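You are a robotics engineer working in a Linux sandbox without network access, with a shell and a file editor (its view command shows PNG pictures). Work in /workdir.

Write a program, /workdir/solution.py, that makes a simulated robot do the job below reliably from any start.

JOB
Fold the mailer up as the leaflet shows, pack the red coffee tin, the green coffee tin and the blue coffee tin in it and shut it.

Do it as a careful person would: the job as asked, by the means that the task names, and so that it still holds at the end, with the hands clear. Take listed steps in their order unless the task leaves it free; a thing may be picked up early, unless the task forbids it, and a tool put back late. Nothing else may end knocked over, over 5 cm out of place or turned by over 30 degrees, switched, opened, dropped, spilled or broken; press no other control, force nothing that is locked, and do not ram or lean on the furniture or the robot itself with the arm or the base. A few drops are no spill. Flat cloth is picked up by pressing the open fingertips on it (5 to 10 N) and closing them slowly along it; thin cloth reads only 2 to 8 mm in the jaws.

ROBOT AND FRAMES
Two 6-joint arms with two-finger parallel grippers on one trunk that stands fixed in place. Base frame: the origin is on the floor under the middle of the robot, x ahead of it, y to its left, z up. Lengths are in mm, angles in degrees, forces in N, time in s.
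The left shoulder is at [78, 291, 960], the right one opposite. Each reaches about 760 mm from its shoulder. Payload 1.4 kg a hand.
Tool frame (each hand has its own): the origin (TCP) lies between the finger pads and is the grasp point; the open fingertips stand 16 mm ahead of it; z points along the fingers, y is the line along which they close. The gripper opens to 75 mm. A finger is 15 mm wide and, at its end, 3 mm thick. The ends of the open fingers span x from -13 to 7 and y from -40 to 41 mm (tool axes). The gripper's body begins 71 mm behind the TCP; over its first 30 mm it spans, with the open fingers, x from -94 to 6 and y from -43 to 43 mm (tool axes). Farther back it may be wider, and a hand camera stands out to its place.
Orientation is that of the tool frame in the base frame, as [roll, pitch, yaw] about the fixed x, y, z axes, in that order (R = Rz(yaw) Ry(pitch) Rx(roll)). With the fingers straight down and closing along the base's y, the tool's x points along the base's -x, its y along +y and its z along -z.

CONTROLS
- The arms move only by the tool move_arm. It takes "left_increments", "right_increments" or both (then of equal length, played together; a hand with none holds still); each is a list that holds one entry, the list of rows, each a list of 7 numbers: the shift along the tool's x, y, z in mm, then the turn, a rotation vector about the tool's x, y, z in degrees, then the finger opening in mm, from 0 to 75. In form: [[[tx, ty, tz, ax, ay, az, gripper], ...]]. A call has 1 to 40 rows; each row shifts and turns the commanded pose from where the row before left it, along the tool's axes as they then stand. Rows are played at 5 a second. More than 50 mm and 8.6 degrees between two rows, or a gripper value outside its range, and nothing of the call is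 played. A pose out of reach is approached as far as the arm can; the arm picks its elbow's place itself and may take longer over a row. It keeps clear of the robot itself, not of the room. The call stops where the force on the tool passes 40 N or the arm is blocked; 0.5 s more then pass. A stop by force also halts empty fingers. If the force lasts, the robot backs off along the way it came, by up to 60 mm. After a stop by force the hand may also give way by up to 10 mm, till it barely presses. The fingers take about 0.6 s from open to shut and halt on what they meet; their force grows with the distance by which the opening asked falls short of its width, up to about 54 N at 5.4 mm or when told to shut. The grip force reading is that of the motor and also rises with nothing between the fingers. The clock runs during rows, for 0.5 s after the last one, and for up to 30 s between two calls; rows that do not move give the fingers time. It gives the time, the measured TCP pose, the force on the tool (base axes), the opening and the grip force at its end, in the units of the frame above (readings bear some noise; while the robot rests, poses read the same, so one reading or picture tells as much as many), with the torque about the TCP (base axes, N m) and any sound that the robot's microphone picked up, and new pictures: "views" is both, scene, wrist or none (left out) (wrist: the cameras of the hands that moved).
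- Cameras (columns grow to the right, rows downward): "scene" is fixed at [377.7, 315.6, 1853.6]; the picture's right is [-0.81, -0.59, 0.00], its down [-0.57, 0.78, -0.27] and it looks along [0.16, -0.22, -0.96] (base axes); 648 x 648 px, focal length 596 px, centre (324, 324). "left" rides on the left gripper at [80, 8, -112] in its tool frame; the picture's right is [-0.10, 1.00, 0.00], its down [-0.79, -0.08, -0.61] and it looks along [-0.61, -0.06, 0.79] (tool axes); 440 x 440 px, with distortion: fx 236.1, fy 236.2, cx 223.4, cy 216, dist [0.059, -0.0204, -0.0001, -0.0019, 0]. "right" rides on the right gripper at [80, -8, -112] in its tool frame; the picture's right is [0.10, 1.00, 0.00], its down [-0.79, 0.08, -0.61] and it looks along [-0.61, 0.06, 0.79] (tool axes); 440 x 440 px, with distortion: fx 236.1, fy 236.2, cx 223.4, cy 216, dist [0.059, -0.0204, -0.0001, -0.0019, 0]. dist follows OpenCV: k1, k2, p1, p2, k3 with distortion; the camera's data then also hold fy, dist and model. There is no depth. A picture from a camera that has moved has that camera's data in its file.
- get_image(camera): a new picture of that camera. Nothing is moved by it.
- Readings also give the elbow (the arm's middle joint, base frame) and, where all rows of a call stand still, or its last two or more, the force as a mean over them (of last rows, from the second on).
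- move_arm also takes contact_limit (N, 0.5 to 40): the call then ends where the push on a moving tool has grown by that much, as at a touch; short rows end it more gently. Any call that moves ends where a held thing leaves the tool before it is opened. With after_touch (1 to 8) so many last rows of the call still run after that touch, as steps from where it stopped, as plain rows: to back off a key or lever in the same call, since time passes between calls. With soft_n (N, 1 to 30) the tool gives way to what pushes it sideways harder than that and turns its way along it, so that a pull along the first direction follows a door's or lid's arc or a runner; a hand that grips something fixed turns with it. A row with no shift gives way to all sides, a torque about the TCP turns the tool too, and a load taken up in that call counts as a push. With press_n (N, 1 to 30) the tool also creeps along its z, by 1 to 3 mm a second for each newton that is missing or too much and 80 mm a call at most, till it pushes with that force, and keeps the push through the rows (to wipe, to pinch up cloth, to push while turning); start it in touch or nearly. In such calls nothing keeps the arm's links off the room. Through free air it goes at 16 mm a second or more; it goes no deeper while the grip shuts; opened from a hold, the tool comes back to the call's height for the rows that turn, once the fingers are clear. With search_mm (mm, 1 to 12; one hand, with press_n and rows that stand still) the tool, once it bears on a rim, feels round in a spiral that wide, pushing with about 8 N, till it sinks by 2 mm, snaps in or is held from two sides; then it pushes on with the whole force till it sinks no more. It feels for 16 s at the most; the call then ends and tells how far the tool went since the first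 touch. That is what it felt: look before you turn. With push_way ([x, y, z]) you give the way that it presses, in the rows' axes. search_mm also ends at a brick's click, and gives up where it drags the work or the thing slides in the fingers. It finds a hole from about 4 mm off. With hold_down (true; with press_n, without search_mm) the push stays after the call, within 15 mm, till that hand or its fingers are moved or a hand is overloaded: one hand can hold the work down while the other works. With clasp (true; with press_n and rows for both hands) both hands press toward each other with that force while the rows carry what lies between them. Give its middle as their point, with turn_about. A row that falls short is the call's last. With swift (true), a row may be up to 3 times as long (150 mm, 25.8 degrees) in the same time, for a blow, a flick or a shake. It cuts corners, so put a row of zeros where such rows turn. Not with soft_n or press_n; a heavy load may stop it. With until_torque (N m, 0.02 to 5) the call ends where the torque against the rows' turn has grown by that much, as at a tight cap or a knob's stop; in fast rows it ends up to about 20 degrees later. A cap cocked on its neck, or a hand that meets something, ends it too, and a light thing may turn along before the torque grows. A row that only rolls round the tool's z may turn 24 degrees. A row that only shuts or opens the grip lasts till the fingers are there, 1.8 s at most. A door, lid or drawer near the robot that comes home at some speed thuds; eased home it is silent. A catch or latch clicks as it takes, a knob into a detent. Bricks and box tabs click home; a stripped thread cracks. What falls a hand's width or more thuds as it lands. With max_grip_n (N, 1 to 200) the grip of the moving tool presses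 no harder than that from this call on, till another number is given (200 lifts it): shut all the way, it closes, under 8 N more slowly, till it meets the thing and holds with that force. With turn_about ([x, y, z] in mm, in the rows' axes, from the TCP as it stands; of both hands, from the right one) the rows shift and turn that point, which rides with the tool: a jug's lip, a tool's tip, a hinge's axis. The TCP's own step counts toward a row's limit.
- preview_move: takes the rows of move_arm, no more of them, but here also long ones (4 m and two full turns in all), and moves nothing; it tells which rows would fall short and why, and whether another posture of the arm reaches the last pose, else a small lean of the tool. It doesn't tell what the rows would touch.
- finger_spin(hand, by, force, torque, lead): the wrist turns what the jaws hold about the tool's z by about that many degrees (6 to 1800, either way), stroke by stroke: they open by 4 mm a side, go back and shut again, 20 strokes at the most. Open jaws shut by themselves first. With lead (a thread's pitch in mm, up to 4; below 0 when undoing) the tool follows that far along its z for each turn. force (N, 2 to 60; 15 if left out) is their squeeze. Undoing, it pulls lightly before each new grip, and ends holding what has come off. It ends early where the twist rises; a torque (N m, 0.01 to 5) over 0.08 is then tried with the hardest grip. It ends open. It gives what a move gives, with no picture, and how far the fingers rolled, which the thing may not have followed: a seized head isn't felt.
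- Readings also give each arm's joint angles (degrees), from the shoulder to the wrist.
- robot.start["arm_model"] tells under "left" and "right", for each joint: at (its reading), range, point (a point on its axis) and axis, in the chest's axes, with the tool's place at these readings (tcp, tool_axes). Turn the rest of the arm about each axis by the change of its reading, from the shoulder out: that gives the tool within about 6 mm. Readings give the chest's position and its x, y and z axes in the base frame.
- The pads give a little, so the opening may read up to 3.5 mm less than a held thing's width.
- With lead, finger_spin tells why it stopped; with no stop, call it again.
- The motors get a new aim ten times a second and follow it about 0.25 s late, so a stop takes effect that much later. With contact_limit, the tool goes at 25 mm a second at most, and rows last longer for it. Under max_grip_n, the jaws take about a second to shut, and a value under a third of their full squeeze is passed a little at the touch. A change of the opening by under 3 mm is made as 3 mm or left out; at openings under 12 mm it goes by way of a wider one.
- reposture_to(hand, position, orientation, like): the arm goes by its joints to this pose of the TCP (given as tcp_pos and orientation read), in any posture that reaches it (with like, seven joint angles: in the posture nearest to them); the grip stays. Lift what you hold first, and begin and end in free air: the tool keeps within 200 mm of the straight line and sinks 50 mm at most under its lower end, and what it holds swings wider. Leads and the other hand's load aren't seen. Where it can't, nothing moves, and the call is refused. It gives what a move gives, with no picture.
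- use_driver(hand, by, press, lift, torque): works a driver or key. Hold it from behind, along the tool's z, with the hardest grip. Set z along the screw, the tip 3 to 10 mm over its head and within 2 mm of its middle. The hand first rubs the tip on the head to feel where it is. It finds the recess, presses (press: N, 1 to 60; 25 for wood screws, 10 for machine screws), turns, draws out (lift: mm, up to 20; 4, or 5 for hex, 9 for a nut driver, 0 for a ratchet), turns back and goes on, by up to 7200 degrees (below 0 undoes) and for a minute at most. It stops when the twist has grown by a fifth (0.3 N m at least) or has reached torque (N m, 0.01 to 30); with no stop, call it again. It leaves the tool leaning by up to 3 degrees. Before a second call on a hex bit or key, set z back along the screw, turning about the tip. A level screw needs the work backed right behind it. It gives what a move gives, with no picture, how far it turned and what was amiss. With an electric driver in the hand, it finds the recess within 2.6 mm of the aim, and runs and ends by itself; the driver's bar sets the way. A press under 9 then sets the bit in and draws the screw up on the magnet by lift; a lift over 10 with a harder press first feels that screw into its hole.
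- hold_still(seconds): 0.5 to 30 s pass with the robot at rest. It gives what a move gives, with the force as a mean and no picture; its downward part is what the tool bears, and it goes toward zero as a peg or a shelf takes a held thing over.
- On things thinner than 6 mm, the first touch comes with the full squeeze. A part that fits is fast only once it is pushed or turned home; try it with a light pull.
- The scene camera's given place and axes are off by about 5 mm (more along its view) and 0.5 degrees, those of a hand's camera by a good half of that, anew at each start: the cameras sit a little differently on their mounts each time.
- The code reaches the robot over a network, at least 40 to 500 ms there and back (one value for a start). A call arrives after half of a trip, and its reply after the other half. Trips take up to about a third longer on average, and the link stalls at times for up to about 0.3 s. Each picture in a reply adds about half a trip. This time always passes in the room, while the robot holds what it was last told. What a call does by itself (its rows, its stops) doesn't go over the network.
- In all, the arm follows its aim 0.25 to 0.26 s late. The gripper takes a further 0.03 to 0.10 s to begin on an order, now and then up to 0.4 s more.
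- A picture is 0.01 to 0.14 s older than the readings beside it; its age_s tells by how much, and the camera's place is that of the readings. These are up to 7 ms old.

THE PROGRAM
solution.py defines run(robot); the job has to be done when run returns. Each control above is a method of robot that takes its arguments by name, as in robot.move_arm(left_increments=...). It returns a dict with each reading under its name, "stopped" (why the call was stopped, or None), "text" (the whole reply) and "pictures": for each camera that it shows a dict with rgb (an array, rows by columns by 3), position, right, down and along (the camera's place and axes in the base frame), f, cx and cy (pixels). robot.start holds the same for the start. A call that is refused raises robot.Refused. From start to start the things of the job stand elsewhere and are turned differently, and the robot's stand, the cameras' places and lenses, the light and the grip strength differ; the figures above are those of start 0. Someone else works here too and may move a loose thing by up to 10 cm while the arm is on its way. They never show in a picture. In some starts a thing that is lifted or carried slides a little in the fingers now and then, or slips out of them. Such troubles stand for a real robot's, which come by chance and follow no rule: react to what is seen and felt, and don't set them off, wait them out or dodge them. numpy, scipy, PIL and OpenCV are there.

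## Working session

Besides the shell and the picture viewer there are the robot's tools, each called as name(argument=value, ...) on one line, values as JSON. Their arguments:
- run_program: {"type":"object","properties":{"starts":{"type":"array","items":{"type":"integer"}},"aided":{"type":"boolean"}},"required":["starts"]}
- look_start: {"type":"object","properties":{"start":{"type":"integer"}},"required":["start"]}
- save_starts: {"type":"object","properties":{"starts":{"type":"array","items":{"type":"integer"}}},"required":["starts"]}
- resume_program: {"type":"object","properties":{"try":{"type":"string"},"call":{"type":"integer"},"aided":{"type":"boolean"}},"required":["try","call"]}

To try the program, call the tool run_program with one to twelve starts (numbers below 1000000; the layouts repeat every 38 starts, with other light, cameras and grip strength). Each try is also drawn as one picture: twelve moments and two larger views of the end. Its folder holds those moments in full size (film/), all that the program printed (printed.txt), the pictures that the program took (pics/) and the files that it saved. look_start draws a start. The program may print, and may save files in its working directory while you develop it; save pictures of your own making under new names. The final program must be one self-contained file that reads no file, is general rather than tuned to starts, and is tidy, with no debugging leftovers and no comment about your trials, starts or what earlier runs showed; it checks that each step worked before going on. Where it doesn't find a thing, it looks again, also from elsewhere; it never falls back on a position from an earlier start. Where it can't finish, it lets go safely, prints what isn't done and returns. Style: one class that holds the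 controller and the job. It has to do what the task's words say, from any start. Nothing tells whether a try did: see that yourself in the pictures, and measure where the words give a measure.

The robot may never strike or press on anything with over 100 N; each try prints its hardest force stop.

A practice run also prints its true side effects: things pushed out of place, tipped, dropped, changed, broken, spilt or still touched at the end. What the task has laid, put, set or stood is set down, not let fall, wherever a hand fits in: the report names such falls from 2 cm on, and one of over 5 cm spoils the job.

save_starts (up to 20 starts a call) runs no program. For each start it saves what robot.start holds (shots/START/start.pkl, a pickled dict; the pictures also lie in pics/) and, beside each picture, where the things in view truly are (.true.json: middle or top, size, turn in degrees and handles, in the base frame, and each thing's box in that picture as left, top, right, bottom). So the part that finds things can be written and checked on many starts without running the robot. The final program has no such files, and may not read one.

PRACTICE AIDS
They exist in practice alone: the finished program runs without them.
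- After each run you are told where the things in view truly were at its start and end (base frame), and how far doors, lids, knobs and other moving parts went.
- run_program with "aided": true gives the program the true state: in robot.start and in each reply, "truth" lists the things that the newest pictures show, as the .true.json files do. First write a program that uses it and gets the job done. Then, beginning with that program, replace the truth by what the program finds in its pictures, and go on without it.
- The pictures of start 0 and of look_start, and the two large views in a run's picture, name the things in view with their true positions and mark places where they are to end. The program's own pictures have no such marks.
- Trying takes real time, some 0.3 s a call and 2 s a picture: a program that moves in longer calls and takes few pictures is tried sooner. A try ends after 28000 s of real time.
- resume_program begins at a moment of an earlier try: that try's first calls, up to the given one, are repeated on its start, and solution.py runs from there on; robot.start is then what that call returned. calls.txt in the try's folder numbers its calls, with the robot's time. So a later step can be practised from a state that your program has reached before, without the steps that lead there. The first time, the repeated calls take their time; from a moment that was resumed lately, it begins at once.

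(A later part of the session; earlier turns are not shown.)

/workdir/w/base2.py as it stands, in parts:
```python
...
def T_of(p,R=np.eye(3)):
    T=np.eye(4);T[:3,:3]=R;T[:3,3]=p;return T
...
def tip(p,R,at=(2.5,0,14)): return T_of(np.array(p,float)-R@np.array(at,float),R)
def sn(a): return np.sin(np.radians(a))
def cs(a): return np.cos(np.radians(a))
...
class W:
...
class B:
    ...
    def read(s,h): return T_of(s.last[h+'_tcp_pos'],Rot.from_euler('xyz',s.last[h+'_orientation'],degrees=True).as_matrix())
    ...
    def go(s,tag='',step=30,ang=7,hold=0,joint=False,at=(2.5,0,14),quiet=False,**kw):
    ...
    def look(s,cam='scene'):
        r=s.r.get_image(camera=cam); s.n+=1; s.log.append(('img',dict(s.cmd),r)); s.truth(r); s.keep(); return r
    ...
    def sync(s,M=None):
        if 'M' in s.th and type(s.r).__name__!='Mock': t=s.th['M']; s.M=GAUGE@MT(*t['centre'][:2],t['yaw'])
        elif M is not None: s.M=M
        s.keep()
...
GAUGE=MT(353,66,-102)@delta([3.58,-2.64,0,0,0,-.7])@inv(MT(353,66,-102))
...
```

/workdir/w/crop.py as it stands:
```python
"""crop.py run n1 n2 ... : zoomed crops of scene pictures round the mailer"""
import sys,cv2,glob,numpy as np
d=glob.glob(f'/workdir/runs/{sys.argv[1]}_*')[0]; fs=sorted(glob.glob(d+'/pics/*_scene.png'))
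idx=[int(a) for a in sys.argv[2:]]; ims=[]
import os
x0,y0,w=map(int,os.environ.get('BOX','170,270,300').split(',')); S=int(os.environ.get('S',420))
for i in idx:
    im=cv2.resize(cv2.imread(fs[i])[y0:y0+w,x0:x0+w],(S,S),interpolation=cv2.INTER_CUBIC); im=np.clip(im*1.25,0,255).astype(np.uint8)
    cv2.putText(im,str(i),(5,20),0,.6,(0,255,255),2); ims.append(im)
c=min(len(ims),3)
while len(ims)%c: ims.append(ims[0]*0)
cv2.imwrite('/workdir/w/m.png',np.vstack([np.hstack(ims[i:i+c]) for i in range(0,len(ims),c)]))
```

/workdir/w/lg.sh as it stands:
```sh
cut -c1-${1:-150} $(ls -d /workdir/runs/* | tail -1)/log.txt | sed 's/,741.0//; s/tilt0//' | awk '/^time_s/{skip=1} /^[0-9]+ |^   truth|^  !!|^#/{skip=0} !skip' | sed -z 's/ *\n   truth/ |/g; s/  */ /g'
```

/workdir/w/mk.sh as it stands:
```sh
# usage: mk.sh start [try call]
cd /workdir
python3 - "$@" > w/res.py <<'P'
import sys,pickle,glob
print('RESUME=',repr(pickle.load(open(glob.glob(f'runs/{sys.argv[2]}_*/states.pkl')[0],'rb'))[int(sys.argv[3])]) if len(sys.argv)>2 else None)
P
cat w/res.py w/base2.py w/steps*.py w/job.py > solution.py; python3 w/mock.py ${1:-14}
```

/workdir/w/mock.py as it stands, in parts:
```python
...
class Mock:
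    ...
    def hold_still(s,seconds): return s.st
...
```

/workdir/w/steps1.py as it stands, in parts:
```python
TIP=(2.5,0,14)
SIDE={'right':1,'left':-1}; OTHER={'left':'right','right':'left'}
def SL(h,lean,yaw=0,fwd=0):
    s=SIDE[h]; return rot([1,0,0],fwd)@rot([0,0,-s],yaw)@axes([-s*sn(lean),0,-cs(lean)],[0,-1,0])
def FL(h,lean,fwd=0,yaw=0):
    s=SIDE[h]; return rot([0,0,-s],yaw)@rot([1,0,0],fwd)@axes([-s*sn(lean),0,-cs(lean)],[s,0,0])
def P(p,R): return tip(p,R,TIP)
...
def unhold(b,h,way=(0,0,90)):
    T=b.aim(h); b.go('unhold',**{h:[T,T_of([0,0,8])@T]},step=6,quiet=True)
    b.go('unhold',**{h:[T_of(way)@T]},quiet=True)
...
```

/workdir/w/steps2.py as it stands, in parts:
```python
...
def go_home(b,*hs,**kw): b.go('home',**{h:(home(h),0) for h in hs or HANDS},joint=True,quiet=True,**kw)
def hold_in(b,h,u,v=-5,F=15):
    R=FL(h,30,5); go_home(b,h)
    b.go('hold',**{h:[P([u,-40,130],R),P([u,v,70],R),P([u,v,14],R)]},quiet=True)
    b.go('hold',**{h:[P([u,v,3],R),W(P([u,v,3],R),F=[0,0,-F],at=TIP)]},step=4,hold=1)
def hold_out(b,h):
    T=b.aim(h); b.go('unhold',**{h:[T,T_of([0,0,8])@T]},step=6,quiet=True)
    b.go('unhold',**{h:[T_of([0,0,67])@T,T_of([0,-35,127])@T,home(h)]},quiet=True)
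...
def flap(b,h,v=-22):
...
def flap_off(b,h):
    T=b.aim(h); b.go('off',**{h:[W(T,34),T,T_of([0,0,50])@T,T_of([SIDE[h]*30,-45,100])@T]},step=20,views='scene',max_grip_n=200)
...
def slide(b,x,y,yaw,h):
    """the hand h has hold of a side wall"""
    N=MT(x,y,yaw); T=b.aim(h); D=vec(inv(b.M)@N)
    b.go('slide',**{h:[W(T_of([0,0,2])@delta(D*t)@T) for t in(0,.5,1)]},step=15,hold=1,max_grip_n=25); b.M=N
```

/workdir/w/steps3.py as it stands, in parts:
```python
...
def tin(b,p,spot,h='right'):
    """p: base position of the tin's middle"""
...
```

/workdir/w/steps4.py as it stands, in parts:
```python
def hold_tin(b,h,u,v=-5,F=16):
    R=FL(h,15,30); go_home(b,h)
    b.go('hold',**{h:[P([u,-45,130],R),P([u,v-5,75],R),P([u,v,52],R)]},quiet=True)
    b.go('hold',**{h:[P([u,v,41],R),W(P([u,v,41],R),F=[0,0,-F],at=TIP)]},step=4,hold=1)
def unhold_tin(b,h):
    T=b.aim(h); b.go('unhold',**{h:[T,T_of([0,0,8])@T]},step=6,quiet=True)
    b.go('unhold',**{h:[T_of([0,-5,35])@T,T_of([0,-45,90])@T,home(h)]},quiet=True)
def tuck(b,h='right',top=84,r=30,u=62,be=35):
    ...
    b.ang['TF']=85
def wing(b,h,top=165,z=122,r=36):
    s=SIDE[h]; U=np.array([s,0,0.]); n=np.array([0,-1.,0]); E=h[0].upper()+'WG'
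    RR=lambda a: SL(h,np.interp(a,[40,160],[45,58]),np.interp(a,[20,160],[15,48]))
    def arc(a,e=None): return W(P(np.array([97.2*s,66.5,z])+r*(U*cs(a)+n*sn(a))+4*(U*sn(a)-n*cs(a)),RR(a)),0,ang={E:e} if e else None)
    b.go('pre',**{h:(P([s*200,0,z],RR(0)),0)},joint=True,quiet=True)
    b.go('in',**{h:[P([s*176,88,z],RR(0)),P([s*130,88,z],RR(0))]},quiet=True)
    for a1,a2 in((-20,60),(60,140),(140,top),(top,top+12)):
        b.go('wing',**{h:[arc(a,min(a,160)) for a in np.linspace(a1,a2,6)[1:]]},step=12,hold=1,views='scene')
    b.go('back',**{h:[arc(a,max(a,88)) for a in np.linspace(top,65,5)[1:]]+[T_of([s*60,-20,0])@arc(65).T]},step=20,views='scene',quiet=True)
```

View /workdir/w/m.png

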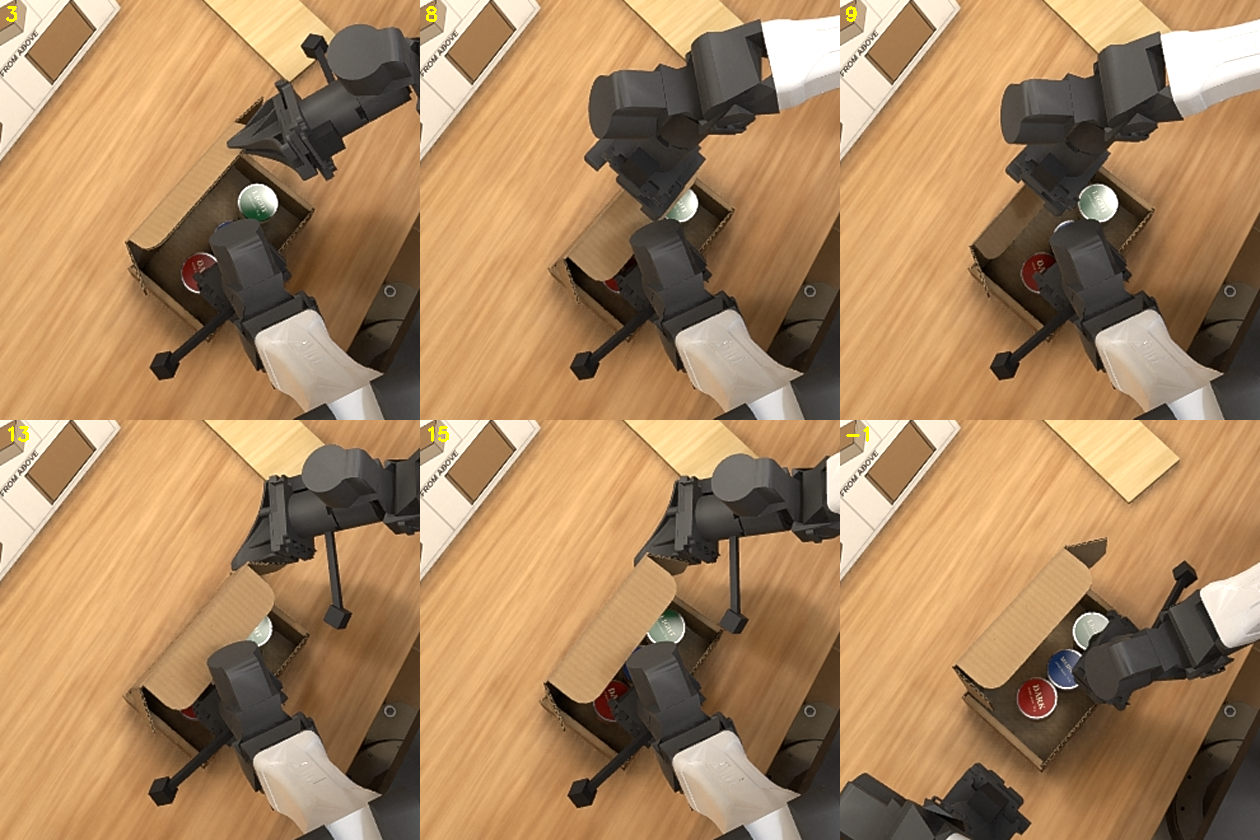

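```bash
cd /workdir; python3 - <<'E'
s=open('w/steps4.py').read()
j=s.index('def wing')
s=s[:j]+'''def wing(b,h,top=168,z=127,r=43):
    s=SIDE[h]; U=np.array([s,0,0.]); n=np.array([0,-1.,0]); E=h[0].upper()+'WG'
    RR=lambda a: SL(h,np.interp(a,[40,160],[45,58]),np.interp(a,[20,160],[15,48]))
    def arc(a,e=None,F=0):
        nb=U*sn(a)-n*cs(a); ac=np.clip(a,0,160)
        return W(P(np.array([97.2*s,66.5-2*F*cs(ac),z])+r*(U*cs(a)+n*sn(a))+4*nb,RR(a)),0,-F*nb,TIP,ang={E:e} if e else None)
    b.go('pre',**{h:(P([s*200,0,z],RR(0)),0)},joint=True,quiet=True)
    b.go('in',**{h:[P([s*176,88,z],RR(0)),P([s*138,88,z],RR(0))]},quiet=True)
    for a1,a2 in((-20,30),(30,70),(70,140),(140,top)):
        b.go('wing',**{h:[arc(a,min(a,160),np.interp(a,[-10,10],[0,3.5])) for a in np.linspace(a1,a2,6)[1:]]},step=12,hold=1,views='scene')
    b.go('back',**{h:[arc(a,max(a,88)) for a in np.linspace(top,65,5)[1:]]+[T_of([s*60,-20,0])@arc(65).T]},step=20,views='scene',quiet=True)
def hold_rim(b,h,v=-20,F=20):
    R=SL(h,38,0,8); u=SIDE[h]*106; go_home(b,h)
    b.go('hold',**{h:[P([u+SIDE[h]*20,v,110],R)]},joint=True,quiet=True)
    b.go('hold',**{h:[P([u,v,78],R)]},quiet=True)
    b.go('hold',**{h:[P([u,v,68],R),W(P([u,v,68],R),F=[0,0,-F],at=TIP)]},step=4,hold=1)
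def shut(b,h='left',u=-30):
    Hn=np.array([66.5,64.5]); d=lambda a: np.array([-sn(a),cs(a)]); nb=lambda a: np.array([cs(a),sn(a)]); sy=np.sign(FL(h,0)[1,1])
    def Q(L,fwd=10,TF=None,F=0):
        p=Hn+100*d(L)+3*nb(L); w=75
        if TF: q=p-(Hn+127*d(L)+38*d(L+TF)+3*nb(L+TF)); w=np.hypot(*q)-2.8; fwd=np.degrees(np.arctan2(q[1],q[0]))
        at=(2.5,sy*(w/2+1.4),14)
        return W(tip([u,*p],FL(h,10,fwd),at),w,-F*np.r_[0,nb(L)],at,ang={'L':max(L,0),'TF':TF or 90})
    b.go('pre',**{h:[(T_of([-130,0,45])@Q(-4).T,75),T_of([0,0,45])@Q(-4).T]},joint=True,quiet=True)
    b.go('down',**{h:Q(-4)},step=15,hold=1,views='scene')
    for L1,L2 in((-4,15),(15,25),(25,35),(35,52)):
        b.go('lid',**{h:[Q(L,F=3) for L in np.linspace(L1,L2,4)[1:]]},step=8,hold=1,views='scene')
    b.go('tuck',**{h:[Q(52,25,F=3),Q(52,TF=80,F=3),Q(54,TF=100,F=3),Q(56,TF=115,F=3)]},step=6,hold=3,views='scene')
    b.go('enter',**{h:[Q(L,TF=115,F=3) for L in(60,64,68)]},step=5,hold=1,views='scene')
    b.go('free',**{h:[Q(69,TF=95,F=3),Q(70,25,F=4),Q(72,10,F=4)]},step=5,hold=1,views='scene')
    b.go('home',**{h:[Q(L,10,F=5) for L in(78,84,88)]},step=5,hold=1,views='scene')
    b.go('press',**{h:[Q(89,10,F=16)]},step=5,hold=3,views='scene')
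    b.go('off',**{h:[Q(89,10),Q(80,10),Q(50,10),T_of([-120,0,60])@Q(50,10).T]},step=10,views='scene')
'''
open('w/steps4.py','w').write(s)
E
cat > w/job.py <<'E'
def job(b):
    wing(b,'right'); go_home(b,'right'); unhold_tin(b,'left'); b.sync()
    hold_tin(b,'right',65); wing(b,'left'); go_home(b,'left'); unhold_tin(b,'right'); b.look(); b.sync()
    hold_rim(b,'right'); shut(b); unhold(b,'right',(60,0,50)); go_home(b); b.r.hold_still(seconds=5); b.look()
E
sh w/mk.sh 14 042 233
```

```text
near wing/r RWG:-1@2
near wing/r RWG:3@2
near wing/r RWG:-1@4 L:-1@4 TF:0@4
near back/r RWG:2@0
near wing/l LWG:-1@2
near wing/l LWG:3@2
near wing/l LWG:-1@4 L:-1@4 TF:0@4
near back/l LWG:2@0
near down/l L:-1@0 TF:-1@0
near lid/l L:-1@2 TF:-1@0
near lid/l L:-1@0 TF:1@0
near lid/l L:2@0 TF:5@0
near lid/l L:4@0
near tuck/l L:-1@1 TF:1@1
near enter/l L:2@0 TF:5@0
near free/l L:6@0
mock time 114
```

```bash
cd /workdir; sed -i 's/Q(-4)/Q(-7)/g; s/((-4,15)/((-7,15)/; s/\[40,160\],\[45,58\]/[40,160],[45,64]/' w/steps4.py; sh w/mk.sh 14 042 233 | grep -v 'WG:'
```

```text
near down/l L:4@0 TF:4@0
near lid/l L:-1@2 TF:-1@0
near lid/l L:-1@0 TF:1@0
near lid/l L:2@0 TF:5@0
near lid/l L:4@0
near tuck/l L:-1@1 TF:1@1
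near enter/l L:2@0 TF:5@0
near free/l L:6@0
mock time 115
```

resume_program(try="runs/042_start14", call=233, aided=true)

```text
start 14: the program ran to its end; ended at 761 s after 45 calls; force stops 0; side effects: none; picture: runs/043_start14/film.png
truly, at the start (base frame, mm): mailer middle [353.0, 66.0, 741.0], turned -102.0 degrees; coffee tin middle [488.0, -280.0, 768.0], turned 64.0 degrees; mailer inside top [357.0, 65.0, 743.0], turned -102.0 degrees; coffee tin middle [579.0, -307.0, 768.0], turned 73.0 degrees; coffee tin middle [670.0, -334.0, 768.0], turned 82.0 degrees; mailer front wall middle [258.0, 86.0, 741.0], turned to 0.0 degrees (shut 90.0, open 0.0); mailer right front ear middle [231.0, -46.0, 741.0], turned to -0.0 degrees (shut 90.0, open 0.0); mailer right outer wall middle [324.0, -71.0, 741.0], turned to 0.0 degrees (shut 90.0, open 0.0); mailer right wall top middle [317.0, -106.0, 741.0], turned to 0.0 degrees (shut 90.0, open 0.0); mailer right inner wall middle [310.0, -139.0, 741.0], turned to 0.0 degrees (shut 90.0, open 0.0); mailer back wall middle [449.0, 45.0, 741.0], turned to -0.0 degrees (shut 90.0, open 0.0); mailer right back ear middle [420.0, -86.0, 741.0], turned to 0.0 degrees (shut 90.0, open 0.0); mailer left front ear middle [286.0, 217.0, 741.0], turned to -0.0 degrees (shut 90.0, open 0.0); mailer left outer wall middle [382.0, 202.0, 741.0], turned to 0.0 degrees (shut 90.0, open 0.0); mailer left wall top middle [389.0, 237.0, 741.0], turned to 0.0 degrees (shut 90.0, open 0.0); mailer left back ear middle [476.0, 177.0, 741.0], turned to 0.0 degrees (shut 90.0, open 0.0)
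truly, at the end (base frame, mm): mailer middle [406.0, 53.0, 741.0], turned -95.0 degrees; coffee tin middle [406.0, 103.0, 761.0], turned 144.0 degrees; coffee tin middle [400.0, -18.0, 761.0], turned 152.0 degrees; coffee tin middle [398.0, 44.0, 761.0], turned 162.0 degrees; mailer left lid wing middle [419.0, 150.0, 840.0], turned to 89.4 degrees (shut 90.0, open 0.0); mailer right lid wing middle [402.0, -45.0, 840.0], turned to 88.1 degrees (shut 90.0, open 0.0); mailer left wall top middle [415.0, 158.0, 805.0], turned to 80.3 degrees (shut 90.0, open 0.0); mailer right wall top middle [397.0, -52.0, 805.0], turned to 81.0 degrees (shut 90.0, open 0.0); mailer left outer wall middle [415.0, 161.0, 773.0], turned to 89.6 degrees (shut 90.0, open 0.0); mailer left inner wall middle [415.0, 154.0, 775.0], turned to 98.9 degrees (shut 90.0, open 0.0); mailer right outer wall middle [397.0, -55.0, 773.0], turned to 89.6 degrees (shut 90.0, open 0.0); mailer right inner wall middle [398.0, -48.0, 775.0], turned to 98.2 degrees (shut 90.0, open 0.0); mailer right back ear middle [433.0, -55.0, 771.0], turned to 89.6 degrees (shut 90.0, open 0.0); mailer tuck flap middle [367.0, 56.0, 885.0], turned to 91.3 degrees (shut 90.0, open 0.0); mailer lid middle [430.0, 51.0, 854.0], turned to 38.8 degrees (shut 90.0, open 0.0); mailer front wall middle [340.0, 59.0, 773.0], turned to 89.8 degrees (shut 90.0, open 0.0)
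truly, parts that move: mailer front wall turns from 90 (shut) to 0 (open) degrees: 0 at the start, 0 to 89.8 on the way, 89.8 at the end; mailer right front ear turns from 90 (shut) to 0 (open) degrees: -0 at the start, -0 to -0 on the way, -0 at the end; mailer right outer wall turns from 90 (shut) to 0 (open) degrees: 0 at the start, 0 to 89.6 on the way, 89.6 at the end; mailer right wall top turns from 90 (shut) to 0 (open) degrees: 0 at the start, 0 to 81 on the way, 81 at the end; mailer right inner wall turns from 90 (shut) to 0 (open) degrees: 0 at the start, 0 to 98.5 on the way, 98.2 at the end; mailer back wall turns from 90 (shut) to 0 (open) degrees: -0 at the start, -0 to 91.2 on the way, 91 at the end; mailer right back ear turns from 90 (shut) to 0 (open) degrees: 0 at the start, 0 to 89.6 on the way, 89.6 at the end; mailer left front ear turns from 90 (shut) to 0 (open) degrees: -0 at the start, -0 to 89.6 on the way, 89.6 at the end
```

```bash
cd /workdir; sh w/lg.sh 170 | sed 's/ r \[[^]]*\] F/ F/'; BOX=170,250,280 python3 w/crop.py 043 15 16 18 19 20 -1
```

```text
236 wing r [136 39 127] e [-0.3 -3.7 0.4] F [1.0 4.6 -0.4] w 0.0 | @-0,-0,0 L=10 RWG=29
237 wing r [114 25 129] e [-1.5 -0.5 2.2] F [2.0 3.4 -0.6] w 0.0 | @-0,-0,0 RWG=72
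238 wing r [66 46 133] e [-1.0 5.3 5.8] F [1.8 -2.1 1.0] w 0.0 | @-0,-0,0 BW=88 L=-5 RWG=142
239 wing r [57 66 132] e [1.3 5.5 5.0] F [1.0 -3.7 1.4] w 0.0 | @-0,-0,0 BW=87 L=-6 RWG=169 | @-0,-0,0 BW=89 L=-1 RWG=88
246 hold r [66 -4.0 41] e [1.3 1.0 0.3] F [-0.8 -0.4 15.5] w 0.0 | @-0,-0,0
249 wing l [-129 29 129] e [7.2 -13.9 2.2] F [-1.6 2.5 0.2] w 0.0 | @-0,-0,0
250 wing l [-109 17.0 130] e [6.6 -8.1 3.2] F [-2.3 4.0 -1.1] w 0.0 | @-0,-0,0 LWG=81
251 wing l [-68 45 131] e [-0.9 3.9 3.9] F [-0.5 -4.7 2.0] w 0.0 | @-0,-0,0 L=-4 LWG=142
252 wing l [-57 65 133] e [-0.8 4.7 6.3] F [0.3 -3.0 0.6] w 0.0 | @-0,-0,0 BW=87 L=-7 LWG=169 | @-0,-0,0 BW=89 L=-1 LWG=89 | @-0,-0,0
261 hold r [108 -23 66] e [1.5 -3.0 -2.3] F [-3.2 0.5 19.7] w 0.0 | @-0,-0,0
263 down l [-30 43 159] e [0.1 -0.6 2.0] F [-1.1 -0.4 1.5] w 75.0 | @-0,-0,0
264 lid l [-33 -0.6 154] e [-2.6 -5.8 -1.2] F [-0.8 -0.1 -2.2] w 75.0 | @-2,-3,2 BW=91 L=14
265 lid l [-33 -16.9 147] e [-3.3 -5.6 -2.5] F [-0.2 2.9 1.7] w 75.0 | @-1,-4,3 L=24
266 lid l [-33 -30 140] e [-3.3 -2.9 -0.9] F [0.5 2.8 1.6] w 75.0 | @-1,-4,3 L=32
267 lid l [-32 -53 121] e [-2.3 -4.3 -1.0] F [-0.0 3.7 1.1] w 75.0 | @-1,-4,3 L=50
268 tuck l [-35 -44 100] e [-5.0 -13.0 -10.5] F [0.6 -0.2 1.4] w 37.0 | @-1,-5,3 L=62 TF=116
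269 enter l [-33 -40 92] e [-2.8 -1.2 2.3] F [0.9 0.3 5.8] w 37.0 | @-1,-5,3 L=64 TF=129
270 free l [-32 -61 96] e [-2.5 5.1 4.5] F [-0.2 -0.6 6.0] w 75.0 | @-1,-5,3 TF=91
271 home l [-33 -46 81] e [-2.8 26 17.0] F [-0.9 -3.7 22] w 75.0 | @-1,-5,3 RWT=81 TF=92
272 press l [-36 -45 78] e [-5.5 27 15.8] F [-1.3 -5.2 34] w 75.0 | @-1,-5,3
273 off l [-153 -45 185] e [-3.2 1.3 0.7] F [0.2 -0.8 0.0] w 75.0 | @-2,-7,4 L=39 TF=91 | @-2,-7,4
# calls 277
```

View /workdir/w/m.png

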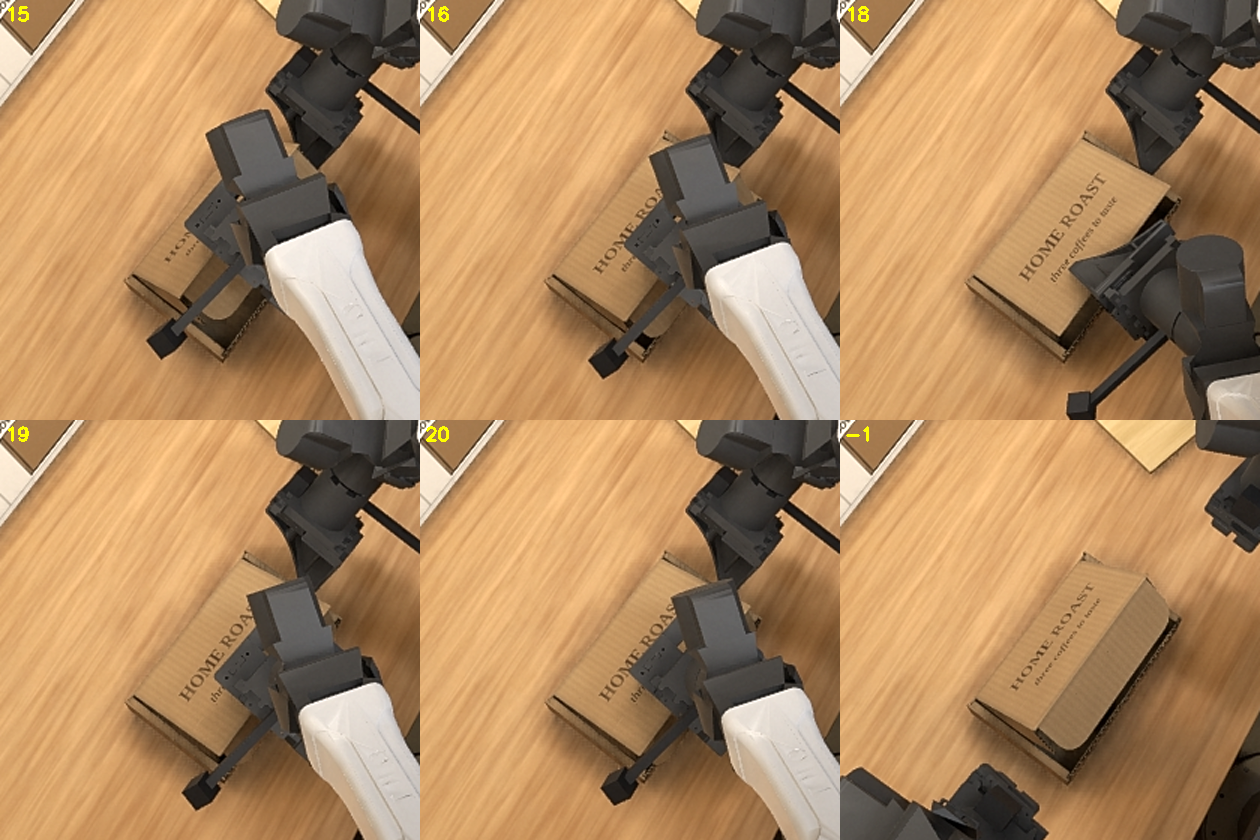

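```bash
cd /workdir; grep -o 'LWG=[-0-9]*' runs/02[3-9]*/log.txt runs/03*/log.txt runs/040*/log.txt | tr '\n' ' ' | sed 's/runs.//g; s/_start14.log.txt//g'; BOX=170,270,300 python3 w/crop.py 041 0 2 3
```

```text
024:LWG=14 024:LWG=40 024:LWG=15 024:LWG=16 024:LWG=35 024:LWG=22 025:LWG=32 025:LWG=31 025:LWG=36 025:LWG=48 025:LWG=25 026:LWG=22 026:LWG=27 026:LWG=31 026:LWG=33 026:LWG=17 026:LWG=33 026:LWG=38 026:LWG=19 026:LWG=18 027:LWG=19 027:LWG=15 027:LWG=32 027:LWG=15 028:LWG=26 028:LWG=33 028:LWG=17 028:LWG=23 028:LWG=22 028:LWG=13 028:LWG=16 028:LWG=11 028:LWG=8 028:LWG=17 029:LWG=26 029:LWG=33 029:LWG=17 029:LWG=17 029:LWG=23 029:LWG=22 030:LWG=26 030:LWG=33 030:LWG=17 030:LWG=23 030:LWG=22 030:LWG=28 030:LWG=25 030:LWG=22 031:LWG=26 031:LWG=33 031:LWG=17 031:LWG=23 031:LWG=22 031:LWG=20 033:LWG=26 033:LWG=33 033:LWG=17 033:LWG=20 033:LWG=19 036:LWG=18 
```

View /workdir/w/m.png

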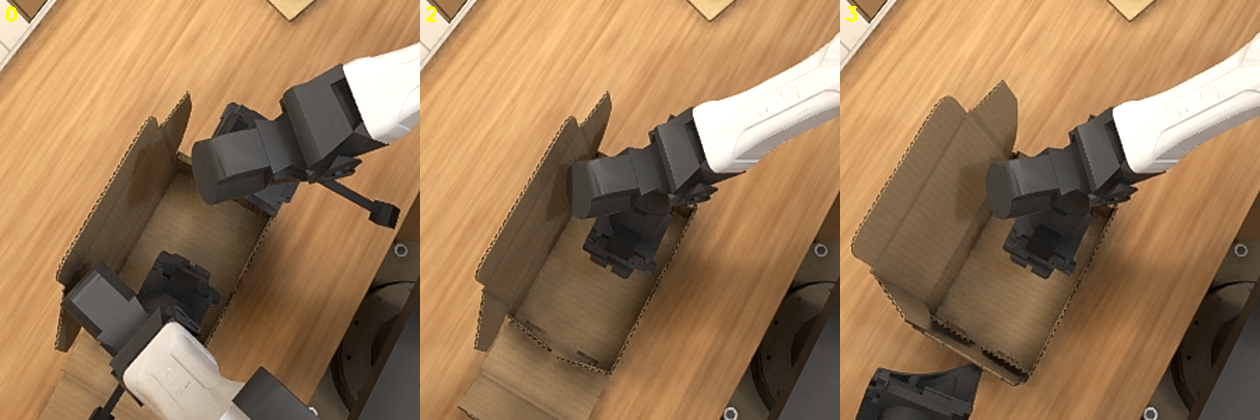

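```bash
cd /workdir; cat >> w/steps2.py <<'E'
def flatten(b,h):
    s=SIDE[h]; R=SL(h,50,0,10); Q=lambda u,v,e=None: W(P([s*u,v,135],R),0,ang={h[0].upper()+'WG':e} if e else None)
    b.go('pre',**{h:Q(140,5)},joint=True,quiet=True)
    b.go('flatten',**{h:[Q(140,35),Q(140,60,1),Q(138,85,-25)]},step=12,hold=1,views='scene')
    b.go('back',**{h:[Q(140,40,1),Q(160,5)]},step=20,views='scene')
E
cat > w/job.py <<'E'
def job(b):
    b.ang=dict(BW=88,FW=88,RFE=90,LFE=80,RBE=90,LBE=80,LWG=18,ROW=90,RWT=90,RIW=90,LIW=11)
    hold_out(b,'left'); go_home(b); b.sync()
    hold_in(b,'right',35,F=18); flatten(b,'left')
    flap(b,'left'); hold_out(b,'right'); slide(b,406,40,-90,'left'); flap_off(b,'left'); go_home(b,'left',views='scene'); b.sync()
    for p,spot in(((488,-280,768),(-58,8)),((579,-307,768),(58,8)),((670,-334,768),(0,-9))):
        tin(b,(GAUGE@np.r_[p,1])[:3],spot); b.sync()
    hold_tin(b,'left',-58,3); tuck(b)
    wing(b,'right'); go_home(b,'right'); unhold_tin(b,'left'); b.sync()
    hold_tin(b,'right',58,3); wing(b,'left'); go_home(b,'left'); unhold_tin(b,'right'); b.look(); b.sync()
    hold_rim(b,'right'); shut(b); unhold(b,'right',(60,0,50)); go_home(b); b.r.hold_still(seconds=5); b.look()
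E
sh w/mk.sh 14 040 166 | grep 'margin\|flatten\|mock\|tin\|Err'
```

```text
near flatten/l LWG:0@0
tin [325 74 28] 11 25 75 0
tin [353 165 28] 11 15 75 0
tin [381 256 28] 10 45 75 0
mock time 304
```

resume_program(try="runs/040_start14", call=166, aided=true)

```text
start 14: the program ran to its end; ended at 597 s after 55 calls; force stops 0; side effects: none; picture: runs/044_start14/film.png
truly, at the start (base frame, mm): mailer middle [353.0, 66.0, 741.0], turned -102.0 degrees; coffee tin middle [488.0, -280.0, 768.0], turned 64.0 degrees; mailer inside top [357.0, 65.0, 743.0], turned -102.0 degrees; coffee tin middle [579.0, -307.0, 768.0], turned 73.0 degrees; coffee tin middle [670.0, -334.0, 768.0], turned 82.0 degrees; mailer front wall middle [258.0, 86.0, 741.0], turned to 0.0 degrees (shut 90.0, open 0.0); mailer right front ear middle [231.0, -46.0, 741.0], turned to -0.0 degrees (shut 90.0, open 0.0); mailer right outer wall middle [324.0, -71.0, 741.0], turned to 0.0 degrees (shut 90.0, open 0.0); mailer right wall top middle [317.0, -106.0, 741.0], turned to 0.0 degrees (shut 90.0, open 0.0); mailer right inner wall middle [310.0, -139.0, 741.0], turned to 0.0 degrees (shut 90.0, open 0.0); mailer back wall middle [449.0, 45.0, 741.0], turned to -0.0 degrees (shut 90.0, open 0.0); mailer right back ear middle [420.0, -86.0, 741.0], turned to 0.0 degrees (shut 90.0, open 0.0); mailer left front ear middle [286.0, 217.0, 741.0], turned to -0.0 degrees (shut 90.0, open 0.0); mailer left outer wall middle [382.0, 202.0, 741.0], turned to 0.0 degrees (shut 90.0, open 0.0); mailer left wall top middle [389.0, 237.0, 741.0], turned to 0.0 degrees (shut 90.0, open 0.0); mailer left back ear middle [476.0, 177.0, 741.0], turned to 0.0 degrees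 (shut 90.0, open 0.0)
truly, at the end (base frame, mm): mailer middle [411.0, 50.0, 741.0], turned -91.0 degrees; coffee tin middle [420.0, 104.0, 761.0], turned 138.0 degrees; mailer inside top [415.0, 50.0, 743.0], turned -91.0 degrees; coffee tin middle [420.0, -9.0, 761.0], turned 147.0 degrees; coffee tin middle [402.0, 46.0, 761.0], turned 157.0 degrees; mailer right wall top middle [410.0, -55.0, 805.0], turned to 80.8 degrees (shut 90.0, open 0.0); mailer right inner wall middle [410.0, -51.0, 775.0], turned to 98.5 degrees (shut 90.0, open 0.0); mailer left wall top middle [413.0, 155.0, 806.0], turned to 69.5 degrees (shut 90.0, open 0.0); mailer right outer wall middle [410.0, -59.0, 773.0], turned to 89.6 degrees (shut 90.0, open 0.0); mailer right back ear middle [448.0, -56.0, 773.0], turned to 89.6 degrees (shut 90.0, open 0.0); mailer left inner wall middle [413.0, 151.0, 776.0], turned to 108.4 degrees (shut 90.0, open 0.0); mailer left front ear middle [375.0, 156.0, 773.0], turned to 89.6 degrees (shut 90.0, open 0.0); mailer left outer wall middle [413.0, 158.0, 773.0], turned to 89.8 degrees (shut 90.0, open 0.0); mailer right lid wing middle [483.0, -72.0, 871.0], turned to 1.3 degrees (shut 90.0, open 0.0); mailer left back ear middle [451.0, 155.0, 773.0], turned to 89.6 degrees (shut 90.0, open 0.0); mailer back wall middle [479.0, 49.0, 773.0], turned to 87.4 degrees (shut 90.0, open 0.0)
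truly, parts that move: mailer front wall turns from 90 (shut) to 0 (open) degrees: 0 at the start, 0 to 88 on the way, 87.8 at the end; mailer right front ear turns from 90 (shut) to 0 (open) degrees: -0 at the start, -0 to 89.6 on the way, 89.6 at the end; mailer right outer wall turns from 90 (shut) to 0 (open) degrees: 0 at the start, 0 to 89.6 on the way, 89.6 at the end; mailer right wall top turns from 90 (shut) to 0 (open) degrees: 0 at the start, 0 to 80.8 on the way, 80.8 at the end; mailer right inner wall turns from 90 (shut) to 0 (open) degrees: 0 at the start, 0 to 98.5 on the way, 98.5 at the end; mailer back wall turns from 90 (shut) to 0 (open) degrees: -0 at the start, -0 to 87.9 on the way, 87.4 at the end; mailer right back ear turns from 90 (shut) to 0 (open) degrees: 0 at the start, 0 to 89.6 on the way, 89.6 at the end; mailer left front ear turns from 90 (shut) to 0 (open) degrees: -0 at the start, -0 to 90 on the way, 89.6 at the end
tin [329 74 28] 11 25 75 0
tin [354 173 28] 11 15 75 0
tin [379 265 28] 10 45 75 0
```

```bash
cd /workdir; sh w/lg.sh 170 | sed 's/ r \[[^]]*\] F/ F/' | grep -v '^[0-9]* \(down\|grip\|lift\) r'; tail -3 runs/044*/log.txt
```

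```text
172 hold r [37 -7.8 1.4] e [2.5 -2.8 -1.6] F [-1.1 -0.5 21] w 0.0 | @0,1,0
174 flatten l [-143 82 133] e [-4.6 -2.8 -1.6] F [0.5 -5.7 -0.6] w 0.0 | @0,1,0 L=-5 LWG=-19
175 back l [-161 5.0 134] e [-0.8 -0.0 -1.5] F [-1.6 2.5 -0.7] w 0.0 | @0,1,0 L=-2 LWG=-3
177 low l [-249 -22 7.4] e [-0.4 -0.2 3.5] F [-0.2 0.1 1.1] w 0.0 | @0,1,0
178 touch l [-241 -23 4.5] e [-3.9 -1.2 0.7] F [-5.2 0.0 1.0] w 0.0 | @0,1,0
179 under l [-213 -23 59] e [0.4 -1.4 1.6] F [-0.7 -1.4 0.9] w 0.0 | @0,1,0 LIW=29 LOW=12 LWT=12
180 raise l [-114 -22 110] e [-2.8 -0.1 -1.2] F [-2.6 1.3 0.4] w 0.0 | @0,1,0 LFE=88 LIW=22 LOW=77
181 roll l [-88 -17.0 46] e [0.1 4.6 2.8] F [-1.5 -2.1 2.7] w 45.5 | @0,1,0 LBE=90 LFE=90 LIW=42 LOW=90
182 roll l [-98 -16.6 30] e [-0.3 5.0 3.9] F [0.3 -0.0 2.9] w 22.8 | @0,1,0
183 squeeze l [-100 -16.5 30] e [5.0 5.1 0.7] F [0.1 2.6 -5.7] w 19.8 | @0,1,0 LOW=89
184 rock l [-102 -18.5 32] e [2.7 3.1 1.8] F [-2.1 -2.5 5.5] w 13.5 | @0,0,0 LOW=90
186 down l [-104 -21 28] e [1.3 0.6 -1.9] F [-0.0 1.1 21] w 13.5 | @0,0,0
190 slide l [-15.1 -17.9 30] e [-3.8 0.8 2.5] F [-2.1 -1.1 -0.4] w 9.0 | @90,-3,-2
191 off l [-136 -65 129] e [-1.3 1.9 1.2] F [1.8 2.0 -0.2] w 34.0 | @-4,-2,0 LWT=70 | @-4,-2,0 LIW=109
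# tin [329 74 28] 11 25 75 0
198 lower r [-55 9.0 31] e [2.5 1.0 -1.1] F [-0.3 0.2 0.7] w 53.5 | @0,-0,-0,tilt2 L=-2
199 set r [-56 7.9 28] e [1.8 -0.1 0.9] F [0.5 -0.1 2.3] w 53.5 | @0,1,-0 L=-6 | @-2,4,-2 L=-1
# [array([-56, 13.0, 21]), array([358, 165, 28]), array([387, 255, 28])]
# tin [354 173 28] 11 15 75 0
207 lower r [59 8.7 34] e [1.4 0.7 1.6] F [-0.4 -0.5 1.4] w 53.5 | @0,0,0,tilt3 L=-4
208 set r [60 8.5 30] e [2.0 0.5 2.2] F [0.3 0.1 2.5] w 53.5 | @0,0,0 L=-8 | @0,0,0 L=-1
# [array([-54, 7.1, 21]), array([59, 10.0, 21]), array([379, 265, 28])]
# tin [379 265 28] 10 45 75 0
216 lower r [2.3 -12.2 32] e [2.3 -3.2 -0.9] F [1.0 -0.4 -0.1] w 53.5 | @0,0,0
217 set r [2.2 -10.1 27] e [2.2 -1.1 -0.1] F [0.8 -0.8 2.0] w 53.5 | @0,0,0 | @0,-1,0
# [array([-54, 7.1, 21]), array([4.2, -9.9, 21])]
 !! hold left hand out of reach, approached as far as the arm can: row 9 (row 9: the arm would meet the other arm; short by 16.0 mm and 0.0 degrees)
# calls 221
# [array([-54, 7.1, 21]), array([4.2, -9.9, 21])]
  !! hold left hand out of reach, approached as far as the arm can: row 9 (row 9: the arm would meet the other arm; short by 16.0 mm and 0.0 degrees)
# calls 221
```

```bash
cd /workdir; ls runs/044*/pics/*scene.png | wc -l; S=560 BOX=190,230,230 python3 w/crop.py 044 -7 -5 -2
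```

```text
22
```

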